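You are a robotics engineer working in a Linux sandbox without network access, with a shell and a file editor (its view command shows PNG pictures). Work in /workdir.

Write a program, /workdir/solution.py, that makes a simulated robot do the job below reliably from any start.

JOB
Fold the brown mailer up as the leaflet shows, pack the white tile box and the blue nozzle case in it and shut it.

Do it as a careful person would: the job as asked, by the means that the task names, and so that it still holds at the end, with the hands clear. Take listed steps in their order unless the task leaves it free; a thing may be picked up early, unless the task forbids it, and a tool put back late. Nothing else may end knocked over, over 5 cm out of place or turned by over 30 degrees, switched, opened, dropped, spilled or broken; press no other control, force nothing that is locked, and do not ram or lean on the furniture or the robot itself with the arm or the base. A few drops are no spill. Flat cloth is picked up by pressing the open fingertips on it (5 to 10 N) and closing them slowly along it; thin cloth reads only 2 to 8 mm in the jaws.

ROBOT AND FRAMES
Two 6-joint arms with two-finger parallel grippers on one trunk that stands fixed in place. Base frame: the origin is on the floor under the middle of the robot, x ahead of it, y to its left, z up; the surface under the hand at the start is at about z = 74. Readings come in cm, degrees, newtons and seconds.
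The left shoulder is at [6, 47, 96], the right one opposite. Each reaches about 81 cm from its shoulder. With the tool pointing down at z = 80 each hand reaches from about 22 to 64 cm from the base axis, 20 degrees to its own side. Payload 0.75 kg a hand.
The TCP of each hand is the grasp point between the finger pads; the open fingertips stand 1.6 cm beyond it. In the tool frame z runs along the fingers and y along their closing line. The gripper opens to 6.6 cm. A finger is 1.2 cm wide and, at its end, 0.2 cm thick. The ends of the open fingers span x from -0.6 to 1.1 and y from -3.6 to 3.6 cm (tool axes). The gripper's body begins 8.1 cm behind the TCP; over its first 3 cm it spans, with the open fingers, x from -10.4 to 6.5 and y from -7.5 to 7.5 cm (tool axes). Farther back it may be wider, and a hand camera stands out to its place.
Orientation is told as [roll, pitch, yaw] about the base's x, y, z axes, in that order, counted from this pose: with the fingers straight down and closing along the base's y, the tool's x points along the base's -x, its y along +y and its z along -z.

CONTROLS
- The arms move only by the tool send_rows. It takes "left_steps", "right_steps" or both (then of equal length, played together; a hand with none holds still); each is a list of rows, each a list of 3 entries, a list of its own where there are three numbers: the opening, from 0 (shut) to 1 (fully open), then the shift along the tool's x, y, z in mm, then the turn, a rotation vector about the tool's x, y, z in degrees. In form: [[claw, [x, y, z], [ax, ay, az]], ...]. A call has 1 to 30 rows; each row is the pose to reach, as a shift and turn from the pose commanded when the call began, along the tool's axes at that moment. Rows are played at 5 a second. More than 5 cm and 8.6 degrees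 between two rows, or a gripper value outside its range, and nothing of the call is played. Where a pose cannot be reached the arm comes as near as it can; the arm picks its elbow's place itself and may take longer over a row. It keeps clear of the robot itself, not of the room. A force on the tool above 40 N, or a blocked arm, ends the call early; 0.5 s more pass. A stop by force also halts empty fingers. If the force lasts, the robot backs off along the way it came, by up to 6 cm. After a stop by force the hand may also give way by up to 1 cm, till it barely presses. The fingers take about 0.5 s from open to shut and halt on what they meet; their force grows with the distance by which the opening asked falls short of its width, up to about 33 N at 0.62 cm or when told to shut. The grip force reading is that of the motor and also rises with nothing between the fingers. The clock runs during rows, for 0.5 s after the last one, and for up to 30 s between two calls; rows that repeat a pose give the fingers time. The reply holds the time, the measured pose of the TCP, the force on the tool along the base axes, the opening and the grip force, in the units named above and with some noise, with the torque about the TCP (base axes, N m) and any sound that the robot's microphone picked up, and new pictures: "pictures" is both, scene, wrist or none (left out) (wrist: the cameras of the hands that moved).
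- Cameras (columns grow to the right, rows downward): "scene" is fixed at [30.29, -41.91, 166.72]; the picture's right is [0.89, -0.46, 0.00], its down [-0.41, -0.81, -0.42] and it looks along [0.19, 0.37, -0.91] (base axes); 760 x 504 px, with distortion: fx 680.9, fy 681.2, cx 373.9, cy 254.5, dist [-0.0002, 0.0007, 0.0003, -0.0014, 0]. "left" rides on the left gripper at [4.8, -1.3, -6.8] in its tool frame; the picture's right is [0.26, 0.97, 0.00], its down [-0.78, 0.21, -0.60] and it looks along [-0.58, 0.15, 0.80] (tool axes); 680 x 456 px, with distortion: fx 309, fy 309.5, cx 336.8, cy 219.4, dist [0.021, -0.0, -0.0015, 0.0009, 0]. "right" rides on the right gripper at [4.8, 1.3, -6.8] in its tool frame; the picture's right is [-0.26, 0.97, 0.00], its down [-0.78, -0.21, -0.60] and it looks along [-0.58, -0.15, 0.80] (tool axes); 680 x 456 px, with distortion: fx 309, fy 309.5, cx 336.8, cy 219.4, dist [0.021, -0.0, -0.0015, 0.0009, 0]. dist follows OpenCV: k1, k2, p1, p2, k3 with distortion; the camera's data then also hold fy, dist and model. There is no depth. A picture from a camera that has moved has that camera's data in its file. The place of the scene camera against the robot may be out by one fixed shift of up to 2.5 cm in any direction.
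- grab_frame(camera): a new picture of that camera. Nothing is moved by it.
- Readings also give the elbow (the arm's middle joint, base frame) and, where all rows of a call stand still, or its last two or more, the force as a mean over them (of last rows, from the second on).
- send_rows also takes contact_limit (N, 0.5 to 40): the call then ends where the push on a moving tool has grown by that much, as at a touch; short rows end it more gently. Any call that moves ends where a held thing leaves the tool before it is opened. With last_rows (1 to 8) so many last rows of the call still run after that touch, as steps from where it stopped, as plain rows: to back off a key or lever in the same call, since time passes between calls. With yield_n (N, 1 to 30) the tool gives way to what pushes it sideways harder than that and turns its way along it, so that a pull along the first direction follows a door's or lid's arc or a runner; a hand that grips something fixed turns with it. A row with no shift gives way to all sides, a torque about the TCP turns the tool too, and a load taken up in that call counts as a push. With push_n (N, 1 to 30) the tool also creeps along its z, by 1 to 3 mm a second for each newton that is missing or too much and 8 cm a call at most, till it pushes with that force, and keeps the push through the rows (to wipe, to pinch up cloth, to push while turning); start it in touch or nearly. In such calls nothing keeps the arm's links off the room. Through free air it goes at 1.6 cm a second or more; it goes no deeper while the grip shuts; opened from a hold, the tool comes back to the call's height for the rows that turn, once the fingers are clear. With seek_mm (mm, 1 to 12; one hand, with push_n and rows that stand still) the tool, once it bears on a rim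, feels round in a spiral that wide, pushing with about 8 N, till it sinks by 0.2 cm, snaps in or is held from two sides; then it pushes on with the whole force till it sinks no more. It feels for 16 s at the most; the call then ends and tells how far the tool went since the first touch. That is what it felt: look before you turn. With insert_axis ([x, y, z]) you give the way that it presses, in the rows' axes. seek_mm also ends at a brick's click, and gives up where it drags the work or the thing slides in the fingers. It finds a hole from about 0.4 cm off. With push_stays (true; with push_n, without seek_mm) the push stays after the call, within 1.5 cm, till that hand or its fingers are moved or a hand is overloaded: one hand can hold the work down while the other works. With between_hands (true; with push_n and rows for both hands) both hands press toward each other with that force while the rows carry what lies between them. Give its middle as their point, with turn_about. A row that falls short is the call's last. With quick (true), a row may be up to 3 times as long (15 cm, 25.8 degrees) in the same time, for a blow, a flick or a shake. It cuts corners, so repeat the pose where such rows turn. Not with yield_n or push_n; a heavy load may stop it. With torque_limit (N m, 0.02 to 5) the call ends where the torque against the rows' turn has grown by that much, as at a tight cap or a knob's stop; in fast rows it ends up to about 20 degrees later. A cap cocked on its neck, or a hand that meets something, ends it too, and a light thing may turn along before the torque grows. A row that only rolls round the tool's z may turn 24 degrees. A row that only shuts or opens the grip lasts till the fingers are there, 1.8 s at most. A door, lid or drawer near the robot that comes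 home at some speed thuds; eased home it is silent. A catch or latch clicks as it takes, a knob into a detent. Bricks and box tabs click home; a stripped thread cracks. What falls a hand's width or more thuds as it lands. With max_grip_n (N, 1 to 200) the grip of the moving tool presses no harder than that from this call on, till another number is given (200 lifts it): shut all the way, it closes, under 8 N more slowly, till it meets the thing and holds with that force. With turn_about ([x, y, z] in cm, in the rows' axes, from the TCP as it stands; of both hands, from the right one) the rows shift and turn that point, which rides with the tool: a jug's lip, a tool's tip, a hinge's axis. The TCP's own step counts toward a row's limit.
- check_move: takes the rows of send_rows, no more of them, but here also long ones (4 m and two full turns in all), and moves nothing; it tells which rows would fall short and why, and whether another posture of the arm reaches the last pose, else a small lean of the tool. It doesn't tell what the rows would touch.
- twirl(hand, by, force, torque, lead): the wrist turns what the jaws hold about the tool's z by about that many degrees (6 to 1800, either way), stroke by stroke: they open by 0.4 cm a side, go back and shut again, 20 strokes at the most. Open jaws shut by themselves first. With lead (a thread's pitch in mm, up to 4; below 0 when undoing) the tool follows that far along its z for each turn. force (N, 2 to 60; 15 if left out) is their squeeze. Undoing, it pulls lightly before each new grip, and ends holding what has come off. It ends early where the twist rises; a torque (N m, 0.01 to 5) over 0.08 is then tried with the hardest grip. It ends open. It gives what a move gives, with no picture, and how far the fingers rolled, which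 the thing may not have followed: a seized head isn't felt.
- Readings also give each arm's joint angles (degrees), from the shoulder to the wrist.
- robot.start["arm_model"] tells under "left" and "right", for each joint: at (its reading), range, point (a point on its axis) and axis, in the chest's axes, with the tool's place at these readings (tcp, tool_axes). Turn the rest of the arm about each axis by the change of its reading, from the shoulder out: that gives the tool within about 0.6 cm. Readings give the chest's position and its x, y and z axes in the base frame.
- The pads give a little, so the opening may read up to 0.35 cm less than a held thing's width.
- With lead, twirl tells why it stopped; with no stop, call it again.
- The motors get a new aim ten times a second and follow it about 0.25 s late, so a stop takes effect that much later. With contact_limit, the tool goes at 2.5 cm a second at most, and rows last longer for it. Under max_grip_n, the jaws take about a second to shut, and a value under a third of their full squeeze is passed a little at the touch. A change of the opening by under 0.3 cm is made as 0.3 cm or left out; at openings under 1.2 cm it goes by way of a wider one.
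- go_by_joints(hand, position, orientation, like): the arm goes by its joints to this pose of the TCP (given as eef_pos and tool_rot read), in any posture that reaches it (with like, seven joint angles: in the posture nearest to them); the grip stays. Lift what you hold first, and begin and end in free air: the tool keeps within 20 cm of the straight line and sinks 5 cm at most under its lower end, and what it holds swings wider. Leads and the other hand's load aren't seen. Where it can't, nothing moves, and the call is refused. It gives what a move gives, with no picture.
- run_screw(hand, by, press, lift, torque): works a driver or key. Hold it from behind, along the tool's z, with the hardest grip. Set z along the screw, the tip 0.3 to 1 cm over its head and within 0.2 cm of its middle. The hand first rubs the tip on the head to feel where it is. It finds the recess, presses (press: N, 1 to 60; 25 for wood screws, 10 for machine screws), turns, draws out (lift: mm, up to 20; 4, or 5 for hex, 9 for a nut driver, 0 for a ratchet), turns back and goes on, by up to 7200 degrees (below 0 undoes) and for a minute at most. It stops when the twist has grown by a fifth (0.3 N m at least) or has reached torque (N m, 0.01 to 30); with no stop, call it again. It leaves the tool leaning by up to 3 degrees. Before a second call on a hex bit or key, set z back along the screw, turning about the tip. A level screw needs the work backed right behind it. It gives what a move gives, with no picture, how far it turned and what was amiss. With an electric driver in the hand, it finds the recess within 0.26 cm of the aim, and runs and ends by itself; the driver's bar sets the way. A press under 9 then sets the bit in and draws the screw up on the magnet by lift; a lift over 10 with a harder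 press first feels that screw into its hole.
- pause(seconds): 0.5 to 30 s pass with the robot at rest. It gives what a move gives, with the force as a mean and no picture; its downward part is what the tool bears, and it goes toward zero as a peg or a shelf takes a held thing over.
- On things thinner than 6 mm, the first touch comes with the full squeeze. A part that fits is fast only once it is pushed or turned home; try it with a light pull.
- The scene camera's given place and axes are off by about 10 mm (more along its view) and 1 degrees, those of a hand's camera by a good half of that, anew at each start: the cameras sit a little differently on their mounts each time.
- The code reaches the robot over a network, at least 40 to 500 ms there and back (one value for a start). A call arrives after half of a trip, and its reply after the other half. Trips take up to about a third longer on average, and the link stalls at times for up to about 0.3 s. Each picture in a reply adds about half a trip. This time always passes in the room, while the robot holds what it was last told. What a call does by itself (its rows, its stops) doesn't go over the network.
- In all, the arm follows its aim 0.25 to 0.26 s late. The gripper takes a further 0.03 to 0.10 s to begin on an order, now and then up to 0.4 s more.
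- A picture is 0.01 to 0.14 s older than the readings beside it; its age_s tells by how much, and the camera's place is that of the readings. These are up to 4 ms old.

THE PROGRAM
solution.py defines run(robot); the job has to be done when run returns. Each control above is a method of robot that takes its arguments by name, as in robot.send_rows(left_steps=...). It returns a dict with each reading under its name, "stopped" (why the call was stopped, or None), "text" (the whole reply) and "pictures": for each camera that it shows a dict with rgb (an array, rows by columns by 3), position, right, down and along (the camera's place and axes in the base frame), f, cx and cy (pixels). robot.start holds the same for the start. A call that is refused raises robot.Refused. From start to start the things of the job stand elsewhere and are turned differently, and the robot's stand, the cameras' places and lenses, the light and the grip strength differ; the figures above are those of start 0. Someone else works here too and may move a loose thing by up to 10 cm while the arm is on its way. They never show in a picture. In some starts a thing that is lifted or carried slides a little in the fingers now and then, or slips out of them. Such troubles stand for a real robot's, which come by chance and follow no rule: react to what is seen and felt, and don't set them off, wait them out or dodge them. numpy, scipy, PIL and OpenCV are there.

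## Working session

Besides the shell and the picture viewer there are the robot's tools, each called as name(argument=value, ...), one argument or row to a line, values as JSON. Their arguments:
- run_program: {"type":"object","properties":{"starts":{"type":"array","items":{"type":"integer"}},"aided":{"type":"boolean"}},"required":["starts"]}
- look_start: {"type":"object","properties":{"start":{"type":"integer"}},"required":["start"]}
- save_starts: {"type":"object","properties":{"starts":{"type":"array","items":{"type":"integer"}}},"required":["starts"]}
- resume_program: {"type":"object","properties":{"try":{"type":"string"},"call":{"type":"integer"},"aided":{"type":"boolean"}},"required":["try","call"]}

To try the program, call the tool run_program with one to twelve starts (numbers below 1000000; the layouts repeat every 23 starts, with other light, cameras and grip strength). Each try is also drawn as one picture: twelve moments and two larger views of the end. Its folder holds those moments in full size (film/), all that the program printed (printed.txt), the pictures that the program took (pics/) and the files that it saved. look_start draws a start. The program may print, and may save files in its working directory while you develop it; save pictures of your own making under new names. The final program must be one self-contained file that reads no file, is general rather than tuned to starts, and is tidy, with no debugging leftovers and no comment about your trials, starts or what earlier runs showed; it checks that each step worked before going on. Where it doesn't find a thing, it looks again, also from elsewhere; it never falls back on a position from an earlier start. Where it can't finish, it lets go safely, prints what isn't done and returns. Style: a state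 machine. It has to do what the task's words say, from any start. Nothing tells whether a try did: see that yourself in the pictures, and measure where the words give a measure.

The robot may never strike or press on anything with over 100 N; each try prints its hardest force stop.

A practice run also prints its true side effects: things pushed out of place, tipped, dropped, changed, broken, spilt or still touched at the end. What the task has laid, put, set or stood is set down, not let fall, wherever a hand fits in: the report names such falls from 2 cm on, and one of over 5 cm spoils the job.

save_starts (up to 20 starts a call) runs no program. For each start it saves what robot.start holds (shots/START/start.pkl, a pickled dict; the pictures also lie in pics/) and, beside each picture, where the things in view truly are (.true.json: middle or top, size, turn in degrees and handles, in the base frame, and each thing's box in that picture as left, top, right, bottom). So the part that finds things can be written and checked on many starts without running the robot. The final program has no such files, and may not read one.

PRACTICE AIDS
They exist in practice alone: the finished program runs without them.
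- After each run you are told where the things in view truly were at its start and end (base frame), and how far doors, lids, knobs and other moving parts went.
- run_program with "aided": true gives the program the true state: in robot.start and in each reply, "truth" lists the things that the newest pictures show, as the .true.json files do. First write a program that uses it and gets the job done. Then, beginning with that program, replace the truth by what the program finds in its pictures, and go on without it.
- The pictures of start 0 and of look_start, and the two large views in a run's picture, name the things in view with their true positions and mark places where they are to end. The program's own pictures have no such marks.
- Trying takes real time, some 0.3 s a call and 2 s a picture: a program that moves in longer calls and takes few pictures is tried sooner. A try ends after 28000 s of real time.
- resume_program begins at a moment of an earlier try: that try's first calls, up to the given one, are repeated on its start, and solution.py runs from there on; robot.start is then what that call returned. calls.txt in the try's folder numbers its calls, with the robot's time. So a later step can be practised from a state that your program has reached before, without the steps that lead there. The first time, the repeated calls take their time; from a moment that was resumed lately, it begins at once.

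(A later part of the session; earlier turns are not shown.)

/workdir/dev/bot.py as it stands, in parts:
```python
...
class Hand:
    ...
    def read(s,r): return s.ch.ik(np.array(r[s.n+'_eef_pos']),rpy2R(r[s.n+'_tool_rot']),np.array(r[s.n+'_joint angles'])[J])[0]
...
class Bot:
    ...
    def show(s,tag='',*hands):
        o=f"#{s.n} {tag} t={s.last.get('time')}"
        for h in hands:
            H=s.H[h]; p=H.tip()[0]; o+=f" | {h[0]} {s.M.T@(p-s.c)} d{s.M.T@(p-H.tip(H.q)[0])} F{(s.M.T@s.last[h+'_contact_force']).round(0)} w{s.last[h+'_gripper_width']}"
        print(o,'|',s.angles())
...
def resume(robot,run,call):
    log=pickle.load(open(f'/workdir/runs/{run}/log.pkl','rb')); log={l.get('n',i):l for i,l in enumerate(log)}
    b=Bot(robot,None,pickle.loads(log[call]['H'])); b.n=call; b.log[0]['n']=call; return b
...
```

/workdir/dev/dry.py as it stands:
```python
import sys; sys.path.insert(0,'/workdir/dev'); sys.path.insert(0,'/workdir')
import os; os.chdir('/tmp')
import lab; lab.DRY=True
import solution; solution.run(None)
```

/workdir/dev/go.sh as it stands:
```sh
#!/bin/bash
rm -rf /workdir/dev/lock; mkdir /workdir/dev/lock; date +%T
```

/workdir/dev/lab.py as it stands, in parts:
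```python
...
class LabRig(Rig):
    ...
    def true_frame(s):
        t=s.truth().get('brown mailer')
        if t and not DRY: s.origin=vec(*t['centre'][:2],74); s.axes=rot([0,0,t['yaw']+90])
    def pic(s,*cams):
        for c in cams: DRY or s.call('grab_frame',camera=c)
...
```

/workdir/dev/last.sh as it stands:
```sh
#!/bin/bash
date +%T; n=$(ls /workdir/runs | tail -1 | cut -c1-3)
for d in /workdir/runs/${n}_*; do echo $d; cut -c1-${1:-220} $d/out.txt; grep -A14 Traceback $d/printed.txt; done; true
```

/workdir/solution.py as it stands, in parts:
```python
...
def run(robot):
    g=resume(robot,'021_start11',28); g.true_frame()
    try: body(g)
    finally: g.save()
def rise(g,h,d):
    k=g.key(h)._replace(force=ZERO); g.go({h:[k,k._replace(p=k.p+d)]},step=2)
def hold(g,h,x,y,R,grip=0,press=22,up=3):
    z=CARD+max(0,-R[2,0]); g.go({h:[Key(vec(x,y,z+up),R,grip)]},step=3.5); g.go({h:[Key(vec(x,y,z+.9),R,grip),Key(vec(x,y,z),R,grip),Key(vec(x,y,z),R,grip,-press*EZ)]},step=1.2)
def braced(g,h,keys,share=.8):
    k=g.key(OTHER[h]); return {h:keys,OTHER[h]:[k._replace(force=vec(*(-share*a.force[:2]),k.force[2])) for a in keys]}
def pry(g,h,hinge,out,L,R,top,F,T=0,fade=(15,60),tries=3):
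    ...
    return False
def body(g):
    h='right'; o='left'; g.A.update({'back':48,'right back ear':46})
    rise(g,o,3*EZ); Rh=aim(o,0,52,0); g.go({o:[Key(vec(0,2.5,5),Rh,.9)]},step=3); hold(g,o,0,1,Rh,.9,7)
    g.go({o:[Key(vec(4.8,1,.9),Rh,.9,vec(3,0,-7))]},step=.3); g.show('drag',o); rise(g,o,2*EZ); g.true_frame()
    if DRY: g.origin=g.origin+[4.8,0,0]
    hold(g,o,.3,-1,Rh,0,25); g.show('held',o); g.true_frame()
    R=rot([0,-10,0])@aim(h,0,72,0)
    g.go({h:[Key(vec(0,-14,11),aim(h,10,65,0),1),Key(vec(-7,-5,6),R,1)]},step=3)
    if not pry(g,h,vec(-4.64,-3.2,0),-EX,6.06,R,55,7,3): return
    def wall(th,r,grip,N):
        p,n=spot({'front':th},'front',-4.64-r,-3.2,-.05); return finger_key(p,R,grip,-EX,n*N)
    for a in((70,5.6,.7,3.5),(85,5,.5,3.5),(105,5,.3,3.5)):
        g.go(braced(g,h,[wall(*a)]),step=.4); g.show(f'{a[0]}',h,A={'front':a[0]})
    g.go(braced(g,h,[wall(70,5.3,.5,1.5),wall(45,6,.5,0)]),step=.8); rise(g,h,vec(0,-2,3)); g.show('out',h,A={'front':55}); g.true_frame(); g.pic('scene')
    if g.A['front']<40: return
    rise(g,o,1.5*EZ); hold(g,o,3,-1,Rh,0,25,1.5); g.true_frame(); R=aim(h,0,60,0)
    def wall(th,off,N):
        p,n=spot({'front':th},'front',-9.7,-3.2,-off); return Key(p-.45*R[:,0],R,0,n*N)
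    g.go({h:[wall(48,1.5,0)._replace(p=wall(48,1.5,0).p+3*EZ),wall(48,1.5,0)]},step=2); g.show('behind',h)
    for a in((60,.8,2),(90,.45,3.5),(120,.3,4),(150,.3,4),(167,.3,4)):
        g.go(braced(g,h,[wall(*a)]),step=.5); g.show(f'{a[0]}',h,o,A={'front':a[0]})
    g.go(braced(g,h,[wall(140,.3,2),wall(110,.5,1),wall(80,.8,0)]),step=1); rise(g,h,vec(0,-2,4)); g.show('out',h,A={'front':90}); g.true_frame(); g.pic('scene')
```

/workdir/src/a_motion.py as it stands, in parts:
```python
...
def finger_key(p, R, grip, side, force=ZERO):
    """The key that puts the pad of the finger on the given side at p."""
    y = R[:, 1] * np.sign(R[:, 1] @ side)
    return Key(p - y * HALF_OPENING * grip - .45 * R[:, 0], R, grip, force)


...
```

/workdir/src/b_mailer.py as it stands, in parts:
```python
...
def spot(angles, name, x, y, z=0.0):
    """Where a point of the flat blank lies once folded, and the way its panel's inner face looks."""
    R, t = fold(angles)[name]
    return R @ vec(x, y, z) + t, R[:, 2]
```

```bash
cd /workdir; python3 - <<'EOF'
s=open('solution.py').read()
s=s.replace("Rh=aim(o,0,52,0); g.go({o:[Key(vec(0,2.5,5),Rh,.9)]},step=3); hold(g,o,0,1,Rh,.9,7)","Rh=aim(o,0,65,180); g.go({o:[Key(vec(-2,4,9),aim(o,0,60,-90),.9),Key(vec(0,2,6),aim(o,0,65,-179),.9)]},step=3,turn=8); hold(g,o,0,1,Rh,.9,7)")
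s=s.replace("hold(g,o,.3,-1,Rh,0,25)","hold(g,o,.3,0,Rh,0,25)").replace("hold(g,o,3,-1,","hold(g,o,3,0,").replace("-3.2","-4").replace("aim(h,0,72,0)","aim(h,0,70,0)")
open('solution.py','w').write(s)
EOF
python3 dev/dry.py | cut -c1-220; dev/go.sh
```

```text
drag t=14 apart=14.1 | l [4.8 1.  0.9] q[ 44  38  97  39  32 102] f-/B=-1.5 f-/L=-1.1 f-/lW=0.3 rail/L=-0.1 rail/lW=-0.4
held t=19 apart=13.1 | l [ 0.3 -0.   0.3] q[ 44  40  95  39  32 103] 
edge t=28 apart=2.8 | r [-7.4 -3.6  1.8] q[ 65  39  92  -3  25 -24] 
pried t=32 apart=1.5 | r [-4.9 -3.6  5.7] q[ 63  36  89  -1  31 -29] 
70 t=33 apart=1.9 | r [-4.5 -3.6  5.9] q[ 62  36  88  -1  32 -29] tip+/F=-0.0
85 t=34 apart=1.7 | r [-3.7 -3.6  5.5] q[ 61  37  87   0  32 -31] tip+/F=0.0 f+/F=0.1
105 t=36 apart=1.4 | r [-2.6 -3.6  5.3] q[ 60  38  85   1  32 -32] tip+/F=-0.0 f+/F=0.5
out t=39 apart=6.2 | r [-7.4 -5.6  7.7] q[ 64  30  96  -2  30 -26] 
behind t=46 apart=6.0 | r [-9.2 -3.6  3. ] q[ 62  36  99  36  20 -60] f-/F=-0.5
60 t=48 apart=5.7 | r [-8.  -3.6  4.3] q[ 60  35  97  34  23 -58] tip+/F=0.2 tip-/F=-0.4 f+/F=0.2 f-/F=-0.7 | l [3.  0.  0.3] q[ 42  43  89  37  36 104] rail/L=0.5 rail/lW=0.5
90 t=50 apart=5.3 | r [-5.2 -3.6  5.4] q[ 57  36  93  32  27 -59] tip+/F=0.4 tip-/F=-0.2 f+/F=0.4 f-/F=-0.3 | l [3.  0.  0.3] q[ 42  43  89  37  36 104] rail/L=0.5 rail/lW=0.5
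120 t=52 apart=3.9 | r [-2.5 -3.6  5. ] q[ 54  38  89  32  29 -61] tip+/F=0.2 tip-/F=-0.1 f-/F=0.1 | l [3.  0.  0.3] q[ 42  43  89  37  36 104] rail/L=0.5 rail/lW=0.5
150 t=54 apart=2.3 | r [-0.5 -3.6  3.3] q[ 52  42  86  33  30 -64] tip+/F=0.1 tip-/F=-0.1 | l [3.  0.  0.3] q[ 42  43  89  37  36 104] rail/L=0.5 rail/lW=0.5
167 t=55 apart=2.4 | r [ 0.2 -3.6  1.9] q[ 52  44  84  34  29 -65] tip+/F=0.0 tip-/F=-0.0 | l [3.  0.  0.3] q[ 42  43  89  37  36 104] rail/L=0.5 rail/lW=0.5
out t=59 apart=6.9 | r [-6.4 -5.6  9.2] q[ 57  28  99  30  29 -56] 
10:10:40
```

resume_program(
  try="021_start11",
  call=28,
  aided=true,
)

```text
start 11: the program ran to its end; ended at 111 s after 19 calls; force stops 1, the hardest at 40 N; side effects: lab mailer front is still touched; picture: runs/028_start11/film.png
truly, at the start (base frame, cm): brown mailer middle [32.0, 5.1, 74.1], turned -94.0 degrees; white tile box middle [40.5, 28.8, 74.8], turned -66.0 degrees; brown mailer inside top [32.4, 5.1, 74.3], turned -94.0 degrees; blue nozzle case middle [42.2, -24.0, 74.9], turned -121.0 degrees; brown mailer right inner wall middle [30.8, -13.0, 74.1], turned to -0.0 degrees (shut 90.0, open 0.0); brown mailer right wall top middle [31.0, -9.7, 74.1], turned to -0.0 degrees (shut 90.0, open 0.0); brown mailer left inner wall middle [33.2, 23.1, 74.1], turned to -0.0 degrees (shut 90.0, open 0.0); brown mailer right outer wall middle [31.2, -6.3, 74.1], turned to -0.0 degrees (shut 90.0, open 0.0); brown mailer right back ear middle [38.9, -5.4, 74.1], turned to 0.0 degrees (shut 90.0, open 0.0); brown mailer left wall top middle [33.0, 19.8, 74.1], turned to -0.0 degrees (shut 90.0, open 0.0); brown mailer left back ear middle [40.2, 14.6, 74.1], turned to 0.0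 degrees (shut 90.0, open 0.0); brown mailer left outer wall middle [32.8, 16.5, 74.1], turned to -0.0 degrees (shut 90.0, open 0.0); brown mailer right front ear middle [23.8, -4.4, 74.1], turned to -0.0 degrees (shut 90.0, open 0.0); brown mailer left lid wing middle [47.8, 13.5, 74.1], turned to 0.0 degrees (shut 90.0, open 0.0); brown mailer right lid wing middle [46.5, -5.3, 74.1], turned to 0.0 degrees (shut 90.0, open 0.0); brown mailer back wall middle [39.7, 4.6, 74.1], turned to -0.0 degrees (shut 90.0, open 0.0)
truly, at the end (base frame, cm): brown mailer middle [42.2, 9.6, 74.1], turned -52.0 degrees; white tile box middle [41.4, 29.5, 74.8], turned -59.0 degrees; brown mailer inside top [42.5, 9.9, 74.3], turned -52.0 degrees; blue nozzle case middle [42.2, -24.0, 74.9], turned -121.0 degrees; brown mailer front wall middle [36.1, 4.9, 74.1], turned to -0.0 degrees (shut 90.0, open 0.0); brown mailer left front ear middle [30.1, 12.9, 74.2], turned to 0.1 degrees (shut 90.0, open 0.0); brown mailer right front ear middle [42.4, -2.9, 74.2], turned to 0.1 degrees (shut 90.0, open 0.0); brown mailer left outer wall middle [35.2, 18.6, 74.2], turned to 0.0 degrees (shut 90.0, open 0.0); brown mailer back wall middle [47.6, 13.9, 76.3], turned to 43.6 degrees (shut 90.0, open 0.0); brown mailer right outer wall middle [49.2, 0.6, 74.2], turned to 0.0 degrees (shut 90.0, open 0.0); brown mailer left wall top middle [33.1, 21.3, 74.2], turned to 0.1 degrees (shut 90.0, open 0.0); brown mailer right back ear middle [52.5, 5.7, 77.2], turned to 45.9 degrees (shut 90.0, open 0.0); brown mailer left back ear middle [41.4, 21.7, 76.1], turned to 0.0 degrees (shut 90.0, open 0.0); brown mailer right wall top middle [51.3, -2.0, 74.2], turned to -0.0 degrees (shut 90.0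, open 0.0); brown mailer left inner wall middle [31.1, 23.9, 74.2], turned to 0.1 degrees (shut 90.0, open 0.0); brown mailer lid middle [52.0, 17.2, 81.4], turned to -0.6 degrees (shut 90.0, open 0.0)
truly, parts that move: brown mailer right inner wall turns from 90 (shut) to 0 (open) degrees: -0 at the start, -0.1 to -0 on the way, 0 at the end; brown mailer right wall top turns from 90 (shut) to 0 (open) degrees: -0 at the start, -0.1 to -0 on the way, -0 at the end; brown mailer left inner wall turns from 90 (shut) to 0 (open) degrees: -0 at the start, -0 to 0.1 on the way, 0.1 at the end; brown mailer right outer wall turns from 90 (shut) to 0 (open) degrees: -0 at the start, -0 to 0.5 on the way, 0 at the end; brown mailer right back ear turns from 90 (shut) to 0 (open) degrees: 0 at the start, 0 to 93.7 on the way, 45.9 at the end; brown mailer left wall top turns from 90 (shut) to 0 (open) degrees: -0 at the start, -0 to 0.1 on the way, 0.1 at the end; brown mailer left back ear turns from 90 (shut) to 0 (open) degrees: 0 at the start, 0 to 0 on the way, 0 at the end; brown mailer left outer wall turns from 90 (shut) to 0 (open) degrees: -0 at the start, -0 to 0.5 on the way, 0 at the end
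```

```bash
cd /workdir; dev/last.sh 200
```

```text
10:14:52
/workdir/runs/028_start11
#33 drag t=74.0 |l[5.6 2.1 0.4] d[ 0.8  1.1 -0.5] F[-8  5  8] w6.04 |box[37.3, 6.0] 4 B=46 rBE=46
#36 held t=79.1 |l[0.3 0.2 0.2] d[-0.   0.2 -0. ] F[ 3 -6 36] w0.0 |box[37.4, 6.1] 4 B=46 rBE=46
  !! 39 ['stopped in row 10 (left hand): the force on the tool passed its limit at 40 N (the readings are from after the stop); the commanded pose is now the measured one']
#39 edge t=86.3 |r[-7.6 -3.3  0.9] d[-0. -0. -0.] F[ 2  3 -1] w6.59 |box[37.6, 6.1] 5 B=46 rBE=46
#40 pried t=91.3 |r[-2.4 -5.   5.8] d[ 2.5 -1.4  0.1] F[ 0  1 -8] w6.59 |box[36.7, 5.3] 6 B=46 rBE=46
#41 off t=93.0 |r[-5.6 -3.8  6.1] d[-0.2 -0.2 -0.2] F[ 8 12 -7] w6.59 |box[37.6, 5.8] 5 B=45 rBE=46
#43 edge t=99.6 |r[-2.9 -5.3  2.9] d[ 4.5 -1.8  1.2] F[ 5  6 -8] w6.59 |box[39.5, 6.3] 18 B=44 rBE=46
#44 off t=101.7 |r[-8.4 -3.7  1.8] d[-0.2 -0.2 -0.1] F[ 7 11 -8] w6.59 |box[40.7, 6.9] 18 B=44 rBE=46
#46 edge t=108.2 |r[-3.8 -5.9  2.7] d[ 3.5 -2.3  0.9] F[ 1  2 -8] w6.59 |box[40.5, 8.5] 38 B=44 rBE=46
#47 off t=110.4 |r[-8.5 -3.5  1.8] d[-0.3  0.  -0.2] F[12  8 -8] w6.59 |box[42.2, 9.6] 38 B=44 rBE=46
```

```bash
cd /workdir; sed -i 's/Rh,0,25/Rh,0,17/g; s/share=.8/share=.9/' solution.py; dev/go.sh
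```

```text
10:15:01
```

resume_program(
  try="021_start11",
  call=28,
  aided=true,
)

```text
start 11: the program ran to its end; ended at 136 s after 34 calls; force stops 0; side effects: lab mailer is still touched; picture: runs/029_start11/film.png
truly, at the start (base frame, cm): brown mailer middle [32.0, 5.1, 74.1], turned -94.0 degrees; white tile box middle [40.5, 28.8, 74.8], turned -66.0 degrees; brown mailer inside top [32.4, 5.1, 74.3], turned -94.0 degrees; blue nozzle case middle [42.2, -24.0, 74.9], turned -121.0 degrees; brown mailer right inner wall middle [30.8, -13.0, 74.1], turned to -0.0 degrees (shut 90.0, open 0.0); brown mailer right wall top middle [31.0, -9.7, 74.1], turned to -0.0 degrees (shut 90.0, open 0.0); brown mailer left inner wall middle [33.2, 23.1, 74.1], turned to -0.0 degrees (shut 90.0, open 0.0); brown mailer right outer wall middle [31.2, -6.3, 74.1], turned to -0.0 degrees (shut 90.0, open 0.0); brown mailer right back ear middle [38.9, -5.4, 74.1], turned to 0.0 degrees (shut 90.0, open 0.0); brown mailer left wall top middle [33.0, 19.8, 74.1], turned to -0.0 degrees (shut 90.0, open 0.0); brown mailer left back ear middle [40.2, 14.6, 74.1], turned to 0.0 degrees (shut 90.0, open 0.0); brown mailer left outer wall middle [32.8, 16.5, 74.1], turned to -0.0 degrees (shut 90.0, open 0.0); brown mailer right front ear middle [23.8, -4.4, 74.1], turned to -0.0 degrees (shut 90.0, open 0.0); brown mailer left lid wing middle [47.8, 13.5, 74.1], turned to 0.0 degrees (shut 90.0, open 0.0); brown mailer right lid wing middle [46.5, -5.3, 74.1], turned to 0.0 degrees (shut 90.0, open 0.0); brown mailer back wall middle [39.7, 4.6, 74.1], turned to -0.0 degrees (shut 90.0, open 0.0)
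truly, at the end (base frame, cm): brown mailer middle [37.6, 6.2, 74.1], turned -84.0 degrees; brown mailer inside top [38.0, 6.2, 74.3], turned -84.0 degrees; blue nozzle case middle [42.2, -24.0, 74.9], turned -121.0 degrees; brown mailer back wall middle [44.3, 6.9, 76.4], turned to 46.3 degrees (shut 90.0, open 0.0); brown mailer front wall middle [32.8, 5.7, 77.2], turned to 85.9 degrees (shut 90.0, open 0.0); brown mailer right front ear middle [32.5, -4.0, 76.9], turned to -36.8 degrees (shut 90.0, open 0.0); brown mailer right back ear middle [44.1, -2.6, 77.2], turned to 46.2 degrees (shut 90.0, open 0.0); brown mailer lid middle [49.5, 7.4, 81.8], turned to -0.6 degrees (shut 90.0, open 0.0); brown mailer left outer wall middle [36.4, 17.5, 74.2], turned to 0.0 degrees (shut 90.0, open 0.0); brown mailer right outer wall middle [38.8, -5.2, 74.2], turned to 0.0 degrees (shut 90.0, open 0.0); brown mailer left front ear middle [30.6, 15.1, 76.9], turned to -36.8 degrees (shut 90.0, open 0.0); brown mailer left lid wing middle [48.5, 16.8, 81.7], turned to 0.0 degrees (shut 90.0, open 0.0); brown mailer left wall top middle [36.1, 20.9, 74.2], turned to 0.1 degrees (shut 90.0, open 0.0); brown mailer right lid wing middle [50.4, -2.0, 81.8], turned to 1.3 degrees (shut 90.0, open 0.0); brown mailer right wall top middle [39.1, -8.5, 74.2], turned to -0.0 degrees (shut 90.0, open 0.0); brown mailer right inner wall middle [39.4, -11.8, 74.2], turned to -0.0 degrees (shut 90.0, open 0.0)
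truly, parts that move: brown mailer right inner wall turns from 90 (shut) to 0 (open) degrees: -0 at the start, -0 to -0 on the way, -0 at the end; brown mailer right wall top turns from 90 (shut) to 0 (open) degrees: -0 at the start, -0 to -0 on the way, -0 at the end; brown mailer left inner wall turns from 90 (shut) to 0 (open) degrees: -0 at the start, -0 to -0 on the way, -0 at the end; brown mailer right outer wall turns from 90 (shut) to 0 (open) degrees: -0 at the start, -0 to 0.5 on the way, 0 at the end; brown mailer right back ear turns from 90 (shut) to 0 (open) degrees: 0 at the start, 0 to 93.7 on the way, 46.2 at the end; brown mailer left wall top turns from 90 (shut) to 0 (open) degrees: -0 at the start, -0 to 0.1 on the way, 0.1 at the end; brown mailer left back ear turns from 90 (shut) to 0 (open) degrees: 0 at the start, 0 to 0 on the way, 0 at the end; brown mailer left outer wall turns from 90 (shut) to 0 (open) degrees: -0 at the start, -0 to 0.5 on the way, 0 at the end
```

```bash
cd /workdir; dev/last.sh 200
```

```text
10:20:06
/workdir/runs/029_start11
#33 drag t=74.0 |l[5.8 2.1 0.4] d[ 1.   1.1 -0.5] F[-9  5  5] w6.01 |box[37.5, 6.2] 4 B=46 rBE=46
#36 held t=79.4 |l[0.3 0.3 0.3] d[ 0.   0.3 -0. ] F[-1  2 28] w0.0 |box[37.5, 6.2] 4 B=46 rBE=46
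#39 edge t=88.5 |r[-7.4 -3.4  1.6] d[-0.   0.2 -0.2] F[-12   5 -11] w6.59 |box[37.5, 6.3] 5 B=46 rBE=46 F=6
#40 pried t=92.7 |r[-2.2 -4.9  5.8] d[ 2.7 -1.4  0.1] F[ 0  1 -7] w6.59 |box[37.5, 6.3] 5 B=46 rBE=46 F=5
#41 off t=94.5 |r[-5.3 -3.8  6. ] d[ 0.1 -0.2 -0.3] F[ 7 12 -7] w6.59 |box[37.5, 6.3] 5 B=46 rBE=46 F=5
#43 edge t=101.0 |r[-7.2 -3.6  1.7] d[ 0.1 -0.  -0. ] F[-11   4  -9] w6.59 |box[37.5, 6.3] 5 B=46 rBE=46 F=12
#44 pried t=105.2 |r[-3.7 -3.9  6.1] d[ 1.2 -0.3  0.4] F[-5  1 -5] w6.59 |box[37.5, 6.3] 5 B=46 rBE=46 F=68
#45 70 t=106.5 |r[-3.3 -4.   6.3] d[ 1.2 -0.4  0.4] F[-7 -5 -5] w4.68 |box[37.5, 6.3] 5 B=46 rBE=46 F=82
#46 85 t=108.0 |r[-2.  -4.   6.3] d[ 1.7 -0.4  0.7] F[-11  -9   5] w3.28 |box[37.5, 6.3] 5 B=46 rBE=46 F=102
#47 105 t=109.5 |r[-1.9 -3.9  5.8] d[ 0.7 -0.3  0.4] F[-15 -14   9] w2.03 |box[37.5, 6.3] 5 B=46 rBE=46 F=110
#49 out t=113.5 |r[-7.6 -5.7  7.6] d[-0.1 -0.1 -0.1] F[ 7 11 -7] w3.35 |box[37.5, 6.3] 5 B=46 rBE=46 F=57
#54 behind t=121.0 |r[-9.5 -3.6  3.1] d[-0.2  0.   0.1] F[-3 -2  8] w0.0 |box[37.7, 6.1] 5 B=46 rBE=46 F=56
#55 60 t=122.7 |r[-7.  -3.6  4.5] d[ 0.9 -0.   0.2] F[-1  1 -8] w0.0 |l[3.4 0.3 0.3] d[0.6 0.  0. ] F[ 6 -6 20] w0.0 |box[37.7, 6.1] 5 B=46 rBE=46 F=79
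#56 90 t=124.9 |r[-3.9 -4.1  5.6] d[ 1.3 -0.5  0.1] F[-8 -6  2] w0.0 |l[3.4 0.3 0.3] d[0.6 0.  0. ] F[ 6 -5 20] w0.0 |box[37.6, 6.1] 5 B=46 rBE=46 F=103
#57 120 t=127.0 |r[-1.2 -4.3  4.8] d[ 1.3 -0.7 -0.2] F[-11  -8   4] w0.0 |l[3.4 0.3 0.3] d[0.5 0.1 0. ] F[ 4 -2 20] w0.0 |box[37.6, 6.1] 6 B=46 rBE=46 F=131
#58 150 t=129.2 |r[-0.2 -3.8  3.7] d[ 0.3 -0.2  0.4] F[-15 -13  14] w0.0 |l[3.3 0.3 0.3] d[ 0.5  0.1 -0. ] F[10 -9 22] w0.0 |box[37.6, 6.2] 6 B=46 rBE=46 F=146 lFE=-22 rFE=-22
#59 167 t=131.0 |r[ 0.5 -3.8  2.4] d[ 0.3 -0.2  0.4] F[-14 -13  16] w0.0 |l[3.4 0.4 0.3] d[ 0.5  0.1 -0. ] F[ 2 -3 18] w0.0 |box[37.6, 6.2] 6 B=46 rBE=46 F=161 lFE=-74 rFE=-74
#61 out t=135.5 |r[-6.3 -5.8  9.3] d[ 0.1 -0.1  0.1] F[ 7 11 -6] w0.0 |box[37.6, 6.2] 6 B=46 rBE=46 F=86 lFE=-37 rFE=-37
```

```bash
cd /workdir; python3 - <<'EOF'
s=open('solution.py').read()
s=s[:s.index('def body(g):')].replace("resume(robot,'021_start11',28)","resume(robot,'029_start11',61)")
s+='''def body(g):
    h='right'; o='left'; Rh=aim(o,0,65,180)
    rise(g,o,1.5*EZ); hold(g,o,2,4.5,Rh,0,14,1.5); g.true_frame(); R=rot([0,8,0])@aim(h,0,75,-90)
    def ear(ph,off=0,dz=0):
        p,n=spot({'front':86,'right front ear':ph},'right front ear',-8.4,-11,-.1-off); return Key(p-n*.55-.45*R[:,0]+dz*EZ,R,0)
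    g.go({h:[Key(vec(-6,-10,11),aim(h,0,70,-45),0),ear(-40,1,4),ear(-40,1)]},step=2.5); g.show('ear0',h)
    g.go({h:[ear(a) for a in range(-30,171,20)]},step=.7); g.show('ear',h,A={'right front ear':165})
    g.go({h:[ear(150),ear(130),ear(130,0,4)]},step=1.5); g.show('ear off',h,A={'right front ear':90})
    R=aim(h,0,72,-90); g.go({h:[Key(vec(0,-13,10),R,0),Key(vec(2,-19,5),R,1)]},step=3); g.true_frame()
    if not pry(g,h,vec(2.3,-8.33,0),-EY,12.72,R,40,4.5,0,(5,45),5): return
    p=g.at(h); g.go({h:[Key(p+[0,-.3,0],R,1),Key(p+[0,-2,1],R,1)]},step=.5); g.show('off',h); g.pic('scene'); g.true_frame()
    def roll(o,P,I,el,grip,a,N=0,off=.1):
        R=aim(h,0,el,-90); p,n=spot({'right outer':o,'right top':P,'right inner':I},'right inner',0,-15.1-a,-off)
        return finger_key(p,R,grip,vec(0,sin(el),cos(el)),n*N)
    R=aim(h,0,45,-90); g.go({h:[Key(vec(0,-23,10),aim(h,0,60,-90),1),Key(vec(.45,-25,6),R,0),Key(vec(.45,-22.5,1.2),R,0),Key(vec(.45,-20.3,1.2),R,0)]},step=1.5); g.show('under',h)
    for a in((30,0,0,45,0,4.5,.5),(60,5,0,45,0,3,1),(90,10,5,45,0,2.5,1),(90,50,10,50,.6,2.5,1),(90,85,10,60,.65,2.8,1),(90,90,40,76,.6,3.5,1),(90,90,70,86,.38,3.8,0)):
        g.go({h:[roll(*a)]},step=.6); g.show(f'roll {a[:3]}',h,A=dict(zip(('right outer','right top','right inner'),a)))
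    g.pic('scene')
    g.go({h:[roll(90,90,90,90,.14,3.8,0,0)]*3},step=.3); g.show('roll 180',h,A={'right inner':90})
    k=g.key(h); g.go({h:[k._replace(grip=.08)]},dwell=3,max_grip_n=15); g.show('squeeze',h); g.pic('scene','right')
    g.go({h:[k._replace(grip=.4)]},dwell=3); g.show('open',h); rise(g,h,7*EZ); g.show('up',h); g.pic('scene','right')
'''
open('solution.py','w').write(s)
EOF
python3 dev/dry.py | cut -c1-220; dev/go.sh
```

```text
ear0 t=9 apart=9.0 | r [-7.7 -9.1  3.6] q[54 38 89 21 47 34] tip-/rFE=0.4 f+/rFE=0.1 f-/rFE=-0.2
ear t=14 apart=4.2 | r [-3.2 -5.2  3.9] q[53 48 69 18 57 37] tip+/rFE=-0.2 tip-/rFE=-0.1 f+/rFE=-0.0 f-/rFE=-0.0
ear off t=16 apart=8.1 | r [-1.7 -6.7  8. ] q[51 44 67 18 63 37] 
edge t=24 apart=16.1 | r [  2.7 -17.9   2.1] q[39 38 91 22 41 15] 
pried t=30 apart=13.7 | r [  2.7 -15.    9.1] q[42 33 84 18 51 24] 
off t=32 apart=15.7 | r [  2.7 -17.   10.1] q[40 31 87 18 51 22] 
under t=35 apart=23.8 | r [  0.4 -20.3   1.2] q[ 27  38 109  76  41 -45] 
roll (30, 0, 0) t=38 apart=20.6 | r [  0.4 -18.2   5.6] q[ 30  33 108  71  41 -35] tip+/rI=-0.4 tip-/rI=-0.2 f+/rI=-0.0 f-/rI=-0.0
roll (60, 5, 0) t=41 apart=15.2 | r [  0.4 -13.1   8.6] q[ 36  31 102  66  40 -23] tip+/rI=-0.1 tip-/rI=0.1 f+/rI=-0.1 f-/rI=0.6
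roll (90, 10, 5) t=43 apart=9.8 | r [ 0.4 -7.8  9.4] q[ 42  34  94  63  38 -13] tip+/rI=-0.0 tip-/rI=0.1
roll (90, 50, 10) t=45 apart=8.0 | r [ 0.4 -7.3  6.9] q[44 38 91 55 36 -5] tip+/rI=0.1 tip-/rO=0.3
roll (90, 85, 10) t=47 apart=7.3 | r [ 0.4 -6.7  5.2] q[47 41 84 35 39 15] tip+/rI=0.1 tip-/rFE=0.5 tip-/rO=0.1
roll (90, 90, 40) t=48 apart=5.5 | r [ 0.4 -6.7  3.7] q[52 47 70 12 52 38] tip+/rI=0.1 tip-/rFE=0.5 tip-/rO=0.2 f-/rO=0.5
roll (90, 90, 70) t=49 apart=3.5 | r [ 0.4 -7.4  2.7] q[54 52 61  2 63 45] tip+/rI=0.1 tip-/rFE=0.5 tip-/rO=0.2 f+/rI=0.5 f-/rFE=0.6 f-/rO=0.3 f-/rP=0.5
roll 180 t=51 apart=3.1 | r [ 0.4 -8.   2.4] q[55 54 58  0 67 47] tip+/rFE=0.3 tip+/rI=-0.0 tip-/rFE=0.3 tip-/rO=-0.0 f+/rFE=0.3 f+/rP=0.1 f+/rI=-0.0 f-/rFE=0.3 f-/rO=-0.0 f-/rP=0.1
squeeze t=53 apart=3.1 | r [ 0.4 -8.   2.4] q[55 54 58  0 67 47] tip+/rFE=0.1 tip+/rO=0.5 tip+/rI=-0.2 tip-/rFE=0.1 tip-/rO=-0.2 tip-/rI=0.4 f+/rFE=0.1 f+/rO=0.5 f+/rP=-2.5 f+/rI=-0.2 f-/rFE=0.1 f-/rO=-0.2 f-/rP=-2.5 f-/
open t=54 apart=3.1 | r [ 0.4 -8.   2.4] q[55 54 58  0 67 47] 
up t=56 apart=7.6 | r [ 0.4 -8.   9.4] q[55 48 54  0 76 47] 
10:20:54
```

resume_program(
  try="029_start11",
  call=61,
  aided=true,
)

```text
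start 11: the program ran to its end; ended at 200 s after 29 calls; force stops 0; side effects: lab mailer is still touched; picture: runs/030_start11/film.png
truly, at the start (base frame, cm): brown mailer middle [32.0, 5.1, 74.1], turned -94.0 degrees; white tile box middle [40.5, 28.8, 74.8], turned -66.0 degrees; brown mailer inside top [32.4, 5.1, 74.3], turned -94.0 degrees; blue nozzle case middle [42.2, -24.0, 74.9], turned -121.0 degrees; brown mailer right inner wall middle [30.8, -13.0, 74.1], turned to -0.0 degrees (shut 90.0, open 0.0); brown mailer right wall top middle [31.0, -9.7, 74.1], turned to -0.0 degrees (shut 90.0, open 0.0); brown mailer left inner wall middle [33.2, 23.1, 74.1], turned to -0.0 degrees (shut 90.0, open 0.0); brown mailer right outer wall middle [31.2, -6.3, 74.1], turned to -0.0 degrees (shut 90.0, open 0.0); brown mailer right back ear middle [38.9, -5.4, 74.1], turned to 0.0 degrees (shut 90.0, open 0.0); brown mailer left wall top middle [33.0, 19.8, 74.1], turned to -0.0 degrees (shut 90.0, open 0.0); brown mailer left back ear middle [40.2, 14.6, 74.1], turned to 0.0 degrees (shut 90.0, open 0.0); brown mailer left outer wall middle [32.8, 16.5, 74.1], turned to -0.0 degrees (shut 90.0, open 0.0); brown mailer right front ear middle [23.8, -4.4, 74.1], turned to -0.0 degrees (shut 90.0, open 0.0); brown mailer left lid wing middle [47.8, 13.5, 74.1], turned to 0.0 degrees (shut 90.0, open 0.0); brown mailer right lid wing middle [46.5, -5.3, 74.1], turned to 0.0 degrees (shut 90.0, open 0.0); brown mailer back wall middle [39.7, 4.6, 74.1], turned to -0.0 degrees (shut 90.0, open 0.0)
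truly, at the end (base frame, cm): brown mailer middle [37.7, 6.1, 74.1], turned -84.0 degrees; brown mailer inside top [38.1, 6.2, 74.3], turned -84.0 degrees; blue nozzle case middle [42.2, -24.0, 74.9], turned -121.0 degrees; brown mailer left outer wall middle [36.6, 17.5, 74.2], turned to 0.8 degrees (shut 90.0, open 0.0); brown mailer left back ear middle [43.3, 16.7, 76.2], turned to 0.0 degrees (shut 90.0, open 0.0); brown mailer back wall middle [44.4, 6.8, 76.4], turned to 46.2 degrees (shut 90.0, open 0.0); brown mailer front wall middle [32.8, 5.7, 77.2], turned to 86.0 degrees (shut 90.0, open 0.0); brown mailer left front ear middle [30.7, 15.1, 77.0], turned to -36.8 degrees (shut 90.0, open 0.0); brown mailer right front ear middle [33.7, -4.3, 77.0], turned to -3.8 degrees (shut 90.0, open 0.0); brown mailer left wall top middle [36.2, 20.8, 74.2], turned to 0.1 degrees (shut 90.0, open 0.0); brown mailer right back ear middle [44.2, -2.7, 77.2], turned to 46.1 degrees (shut 90.0, open 0.0); brown mailer right outer wall middle [38.8, -5.2, 74.1], turned to -0.0 degrees (shut 90.0, open 0.0); brown mailer left lid wing middle [48.7, 16.7, 81.7], turned to 0.0 degrees (shut 90.0, open 0.0); brown mailer right lid wing middle [50.5, -2.1, 81.8], turned to 1.2 degrees (shut 90.0, open 0.0); brown mailer left inner wall middle [35.9, 24.1, 74.3], turned to 0.1 degrees (shut 90.0, open 0.0); brown mailer right wall top middle [39.1, -8.6, 74.2], turned to 12.3 degrees (shut 90.0, open 0.0)
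truly, parts that move: brown mailer right inner wall turns from 90 (shut) to 0 (open) degrees: -0 at the start, -0 to 7 on the way, 0.7 at the end; brown mailer right wall top turns from 90 (shut) to 0 (open) degrees: -0 at the start, -0 to 12.3 on the way, 12.3 at the end; brown mailer left inner wall turns from 90 (shut) to 0 (open) degrees: -0 at the start, -0 to 0.1 on the way, 0.1 at the end; brown mailer right outer wall turns from 90 (shut) to 0 (open) degrees: -0 at the start, -0 to 0.9 on the way, -0 at the end; brown mailer right back ear turns from 90 (shut) to 0 (open) degrees: 0 at the start, 0 to 93.7 on the way, 46.1 at the end; brown mailer left wall top turns from 90 (shut) to 0 (open) degrees: -0 at the start, -0 to 0.1 on the way, 0.1 at the end; brown mailer left back ear turns from 90 (shut) to 0 (open) degrees: 0 at the start, 0 to 0 on the way, 0 at the end; brown mailer left outer wall turns from 90 (shut) to 0 (open) degrees: -0 at the start, -0 to 0.8 on the way, 0.8 at the end
```

```bash
cd /workdir; dev/last.sh 200
```

```text
10:28:35
/workdir/runs/030_start11
#65 ear0 t=144.9 |r[-7.8 -9.1  3.7] d[-0.1  0.1  0.1] F[0 1 6] w0.0 |box[37.7, 6.1] 6 B=46 rBE=46? F=86 lFE=-37 rFE=-37
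#66 ear t=150.5 |r[-3.1 -5.1  4.2] d[0.  0.1 0.3] F[1 2 2] w0.0 |box[37.7, 6.1] 6 B=46 rBE=46 F=116 lFE=-37 rFE=-4
#67 ear off t=152.5 |r[-1.8 -6.8  7.9] d[-0.2 -0.1 -0.2] F[ 3  3 -8] w0.0 |box[37.7, 6.1] 6 B=46 rBE=46 F=87 lFE=-37 rFE=-4
#70 edge t=161.2 |r[  3.  -17.7   2.3] d[0.3 0.2 0.2] F[ 2 -7 -8] w6.59 |box[37.7, 6.1] 6 B=46 rBE=46 F=86 lFE=-37 rP=7 rI=7 rFE=-4
#71 pried t=167.4 |r[  2.1 -14.2   9.1] d[-0.6  0.8 -0. ] F[ 2  1 -7] w6.59 |box[37.6, 6.1] 5 B=46 rBE=46 F=86 lFE=-37 rP=12 rFE=-4
#72 off t=169.7 |r[  2.  -16.3  10. ] d[-0.2 -0.1 -0.1] F[ 5  5 -5] w6.59 |box[37.6, 6.1] 5 B=46 rBE=46 F=86 lFE=-37 rP=12 rFE=-4?
#74 under t=174.1 |r[  1.2 -21.4   1.2] d[ 0.8 -1.1  0. ] F[ -8 -10   7] w0.0 |box[37.6, 6.1] 5 B=46 rBE=46? F=86 lFE=-37 rP=11 rFE=-4?
#75 roll (30, 0, 0) t=176.9 |r[  0.4 -17.8   5.9] d[-0.   0.5  0.3] F[ 0  1 -9] w0.0 |box[37.7, 6.1] 6 B=46 rBE=46 F=86 lFE=-37 rP=12 rFE=-4
#76 roll (60, 5, 0) t=179.8 |r[  0.2 -12.5   9. ] d[-0.3  0.6  0.4] F[ 1  0 -7] w0.0 |box[37.7, 6.1] 6 B=46 rBE=46 F=86 lFE=-37 rP=12 rFE=-4
#77 roll (90, 10, 5) t=182.5 |r[ 0.1 -7.3  9.6] d[-0.4  0.5  0.2] F[-7 -8  3] w0.0 |box[37.7, 6.1] 6 B=46 rBE=46 F=86 lFE=-37 rP=12 rFE=-4
#78 roll (90, 50, 10) t=184.5 |r[ 0.2 -7.1  6.9] d[-0.3  0.2  0.1] F[-8 -7  4] w3.98 |box[37.7, 6.1] 6 B=46 rBE=46 F=86 lFE=-37 rP=12 rFE=-4
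#79 roll (90, 85, 10) t=186.0 |r[ 0.2 -6.8  5.2] d[-0.2 -0.1 -0. ] F[-10  -8   3] w4.29 |box[37.7, 6.1] 6 B=46 rBE=46 F=86 lFE=-37 rP=12 rFE=-4
#80 roll (90, 90, 40) t=187.6 |r[ 0.5 -7.   3.5] d[ 0.1 -0.2 -0.2] F[-10 -10   2] w3.98 |box[37.7, 6.1] 6 B=46 rBE=46 F=86 lFE=-37 rP=12 rFE=-4
#81 roll (90, 90, 70) t=189.1 |r[ 0.5 -7.3  2.8] d[0.  0.1 0.2] F[-11 -13   2] w2.5 |box[37.7, 6.1] 6 B=46 rBE=46 F=86 lFE=-37 rP=12 rFE=-4
#83 roll 180 t=191.7 |r[ 0.5 -7.7  2.7] d[0.1 0.3 0.2] F[-7 -6  1] w0.97 |box[37.7, 6.1] 6 B=46 rBE=46 F=86 lFE=-37 rP=12 rFE=-4
#84 squeeze t=193.8 |r[ 0.6 -7.7  2.6] d[0.1 0.3 0.2] F[-5 -6  2] w0.51 |box[37.7, 6.1] 6 B=46 rBE=46 F=86 lFE=-37 rP=12 rFE=-4
#87 open t=197.0 |r[ 0.5 -7.7  2.6] d[0.1 0.3 0.2] F[-6 -6  2] w2.61 |box[37.7, 6.1] 6 B=46 rBE=46 F=86 lFE=-37 rP=12 rFE=-4
#88 up t=198.9 |r[ 0.1 -7.8  9.2] d[-0.3  0.1 -0.2] F[ 2  2 -7] w2.61 |box[37.7, 6.1] 6 B=46 rBE=46 F=86 lFE=-37 rP=12 rFE=-4
```

```bash
cd /workdir; python3 - <<'EOF'
s=open('solution.py').read()
s=s.replace("resume(robot,'029_start11',61)","resume(robot,'030_start11',72)")
a=s.index("    rise(g,o,1.5*EZ); hold(g,o,2,4.5"); b=s.index("    def ear(")
s=s[:a]+'''    rise(g,o,8*EZ); g.true_frame(); g.go({o:[Key(vec(-4.8,4.5,8.5),Rh,.5),Key(vec(-4.7,4.5,1.2),Rh,.5),Key(vec(-4.7,4.5,1.2),Rh,.12)]},step=1.5)
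    g.go({o:[Key(vec(-4.64,4.5,1.2),Rh,0)]},dwell=2,max_grip_n=15); g.go({o:[Key(vec(-4.64,4.5,.4),Rh,0,-12*EZ)]}); g.show('pinch',o); g.true_frame(); R=rot([0,8,0])@aim(h,0,72,-90)
'''+s[b:]
s=s.replace("'front':86,","'front':90,").replace("g.go({h:[Key(vec(-6,-10,11),aim(h,0,70,-45),0),ear(-40,1,4),ear(-40,1)]},step=2.5)","g.go({h:[Key(vec(-6,-14,11),R,0),ear(-8,1,4),ear(-8,1)]},step=2.5)").replace("range(-30,171,20)","range(10,171,20)")
a=s.index("    R=aim(h,0,72,-90); g.go({h:[Key(vec(0,-13,10)"); b=s.index("    def roll(")
s=s[:a]+s[b:]
s=s.replace("Key(vec(.45,-22.5,1.2),R,0),Key(vec(.45,-20.3,1.2),R,0)]},step=1.5); g.show('under',h)","Key(vec(.45,-22.5,1.2),R,0),Key(vec(.45,-22,.5),R,0)]},step=2); g.go({h:[Key(vec(.45,-20.3,.5),R,0),Key(vec(.45,-19.3,.5),R,0)]},step=.5); g.show('under',h)")
s=s.replace("for a in((30,0,0,45,0,4.5,.5),(60,5,0,45,0,3,1),(90,10,5,45,0,2.5,1)","for a in((25,15,0,45,0,3.5,0),(55,18,0,45,0,3,0),(90,20,5,45,0,2.5,0)").replace(",2.5,1),(90,85,10,60,.65,2.8,1),(90,90,40,76,.6,3.5,1)",",2.5,0),(90,85,10,60,.65,2.8,0),(90,90,40,76,.6,3.5,0)")
open('solution.py','w').write(s)
EOF
python3 dev/dry.py | cut -c1-170; dev/go.sh
```

```text
pinch t=8 apart=15.3 | l [-4.6  4.5  0.4] q[ 46  31 115  51  21  97] tip+/F=-0.3 tip-/F=-0.1 f+/F=-0.6 f+/lFE=-1.7 f-/F=-0.1 f-/lFE=0.2
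ear0 t=10 apart=9.8 | r [ -6.4 -10.7   3.8] q[51 36 93 25 45 28] tip+/rFE=0.4 tip-/rFE=0.4 f+/rFE=0.2 f-/rFE=0.2
ear t=15 apart=5.0 | r [-2.9 -5.2  3.8] q[52 46 72 21 54 35] tip+/rFE=0.1 tip-/rFE=0.1 f+/rFE=0.2 f-/rFE=0.2
ear off t=17 apart=8.5 | r [-1.4 -6.7  7.8] q[50 42 71 21 59 35] 
under t=23 apart=23.0 | r [  0.4 -19.3   0.5] q[ 29  39 109  80  39 -47] tip+/rI=-0.5 tip-/rI=-0.0 f+/rI=-0.1 f-/rI=-0.6
roll (25, 15, 0) t=25 apart=19.7 | r [  0.4 -17.2   5.2] q[ 32  33 108  73  40 -35] tip+/rI=-0.4 tip-/rI=0.0 f+/rI=-0.3 f-/rI=-0.1
roll (55, 18, 0) t=28 apart=15.2 | r [  0.4 -13.1   8.6] q[ 37  31 103  68  39 -23] tip+/rI=-0.1 tip-/rI=0.1 f+/rI=0.1
roll (90, 20, 5) t=31 apart=9.3 | r [ 0.4 -7.3  9.2] q[ 43  35  94  63  37 -12] tip+/rI=0.0 tip-/rI=0.1
roll (90, 50, 10) t=32 apart=8.0 | r [ 0.4 -7.3  6.9] q[44 37 92 56 35 -5] tip+/rI=0.1 tip-/rO=0.3
roll (90, 85, 10) t=34 apart=7.4 | r [ 0.4 -6.7  5.2] q[48 40 84 35 38 16] tip+/rI=0.1 tip-/rFE=0.5 tip-/rO=0.1
roll (90, 90, 40) t=35 apart=5.5 | r [ 0.4 -6.7  3.7] q[52 46 71 11 51 39] tip+/rI=0.1 tip-/rFE=0.5 tip-/rO=0.2 f-/rO=0.5
roll (90, 90, 70) t=36 apart=3.5 | r [ 0.4 -7.4  2.7] q[54 51 62  2 62 46] tip+/rI=0.1 tip-/rFE=0.5 tip-/rO=0.2 f+/rI=0.5 f-/rFE=0.6 f-/rO=0.3 f-/rP=0.5
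roll 180 t=38 apart=3.1 | r [ 0.4 -8.   2.4] q[55 53 58  0 66 48] tip+/rFE=0.3 tip+/rI=-0.0 tip-/rFE=0.3 tip-/rO=-0.0 f+/rFE=0.3 f+/rP=0.1 f+/rI=-0.0 f-/rFE=0.3 f-/rO=-0.
squeeze t=40 apart=3.1 | r [ 0.4 -8.   2.4] q[55 53 58  0 66 48] tip+/rFE=0.1 tip+/rO=0.5 tip+/rI=-0.2 tip-/rFE=0.1 tip-/rO=-0.2 tip-/rI=0.4 f+/rFE=0.1 f+/rO=0.5 f+/rP=-2
open t=41 apart=3.1 | r [ 0.4 -8.   2.4] q[55 53 58  0 66 48] 
up t=43 apart=7.5 | r [ 0.4 -8.   9.4] q[55 48 55  0 75 48] 
10:29:51
```

resume_program(
  try="030_start11",
  call=72,
  aided=true,
)

```text
start 11: the program ran to its end; ended at 222 s after 25 calls; force stops 0; side effects: lab mailer front is still touched; lab mailer left front ear is still touched; picture: runs/031_start11/film.png
truly, at the start (base frame, cm): brown mailer middle [32.0, 5.1, 74.1], turned -94.0 degrees; white tile box middle [40.5, 28.8, 74.8], turned -66.0 degrees; brown mailer inside top [32.4, 5.1, 74.3], turned -94.0 degrees; blue nozzle case middle [42.2, -24.0, 74.9], turned -121.0 degrees; brown mailer right inner wall middle [30.8, -13.0, 74.1], turned to -0.0 degrees (shut 90.0, open 0.0); brown mailer right wall top middle [31.0, -9.7, 74.1], turned to -0.0 degrees (shut 90.0, open 0.0); brown mailer left inner wall middle [33.2, 23.1, 74.1], turned to -0.0 degrees (shut 90.0, open 0.0); brown mailer right outer wall middle [31.2, -6.3, 74.1], turned to -0.0 degrees (shut 90.0, open 0.0); brown mailer right back ear middle [38.9, -5.4, 74.1], turned to 0.0 degrees (shut 90.0, open 0.0); brown mailer left wall top middle [33.0, 19.8, 74.1], turned to -0.0 degrees (shut 90.0, open 0.0); brown mailer left back ear middle [40.2, 14.6, 74.1], turned to 0.0 degrees (shut 90.0, open 0.0); brown mailer left outer wall middle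 [32.8, 16.5, 74.1], turned to -0.0 degrees (shut 90.0, open 0.0); brown mailer right front ear middle [23.8, -4.4, 74.1], turned to -0.0 degrees (shut 90.0, open 0.0); brown mailer left lid wing middle [47.8, 13.5, 74.1], turned to 0.0 degrees (shut 90.0, open 0.0); brown mailer right lid wing middle [46.5, -5.3, 74.1], turned to 0.0 degrees (shut 90.0, open 0.0); brown mailer back wall middle [39.7, 4.6, 74.1], turned to -0.0 degrees (shut 90.0, open 0.0)
truly, at the end (base frame, cm): brown mailer middle [38.0, 6.5, 74.2], turned -82.0 degrees; white tile box middle [41.5, 29.5, 74.8], turned -58.0 degrees; brown mailer inside top [38.4, 6.6, 74.3], turned -82.0 degrees; blue nozzle case middle [42.4, -23.9, 74.9], turned -121.0 degrees; brown mailer right inner wall middle [39.4, -3.4, 81.3], turned to 34.3 degrees (shut 90.0, open 0.0); brown mailer front wall middle [33.3, 5.9, 77.2], turned to 88.8 degrees (shut 90.0, open 0.0); brown mailer right wall top middle [39.7, -5.7, 79.0], turned to 57.2 degrees (shut 90.0, open 0.0); brown mailer left outer wall middle [36.5, 17.8, 74.2], turned to 0.8 degrees (shut 90.0, open 0.0); brown mailer right front ear middle [36.4, -2.0, 77.1], turned to 84.3 degrees (shut 90.0, open 0.0); brown mailer right outer wall middle [39.4, -3.8, 76.4], turned to 47.9 degrees (shut 90.0, open 0.0); brown mailer right back ear middle [45.0, -1.8, 77.3], turned to 53.7 degrees (shut 90.0, open 0.0); brown mailer left wall top middle [36.0, 21.2, 74.2], turned to 0.1 degrees (shut 90.0, open 0.0); brown mailer left back ear middle [43.4, 17.4, 76.1], turned to 0.0 degrees (shut 90.0, open 0.0); brown mailer back wall middle [44.9, 7.5, 76.2], turned to 41.2 degrees (shut 90.0, open 0.0); brown mailer right lid wing middle [51.7, -1.1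, 81.1], turned to 1.2 degrees (shut 90.0, open 0.0); brown mailer left inner wall middle [35.6, 24.4, 74.3], turned to 0.1 degrees (shut 90.0, open 0.0)
truly, parts that move: brown mailer right inner wall turns from 90 (shut) to 0 (open) degrees: -0 at the start, -0 to 62.6 on the way, 34.3 at the end; brown mailer right wall top turns from 90 (shut) to 0 (open) degrees: -0 at the start, -0 to 98.7 on the way, 57.2 at the end; brown mailer left inner wall turns from 90 (shut) to 0 (open) degrees: -0 at the start, -0 to 0.1 on the way, 0.1 at the end; brown mailer right outer wall turns from 90 (shut) to 0 (open) degrees: -0 at the start, -0 to 90.9 on the way, 47.9 at the end; brown mailer right back ear turns from 90 (shut) to 0 (open) degrees: 0 at the start, 0 to 90.7 on the way, 53.7 at the end; brown mailer left wall top turns from 90 (shut) to 0 (open) degrees: -0 at the start, -0 to 0.1 on the way, 0.1 at the end; brown mailer left back ear turns from 90 (shut) to 0 (open) degrees: 0 at the start, 0 to 0 on the way, 0 at the end; brown mailer left outer wall turns from 90 (shut) to 0 (open) degrees: -0 at the start, -0 to 1.4 on the way, 0.8 at the end
```

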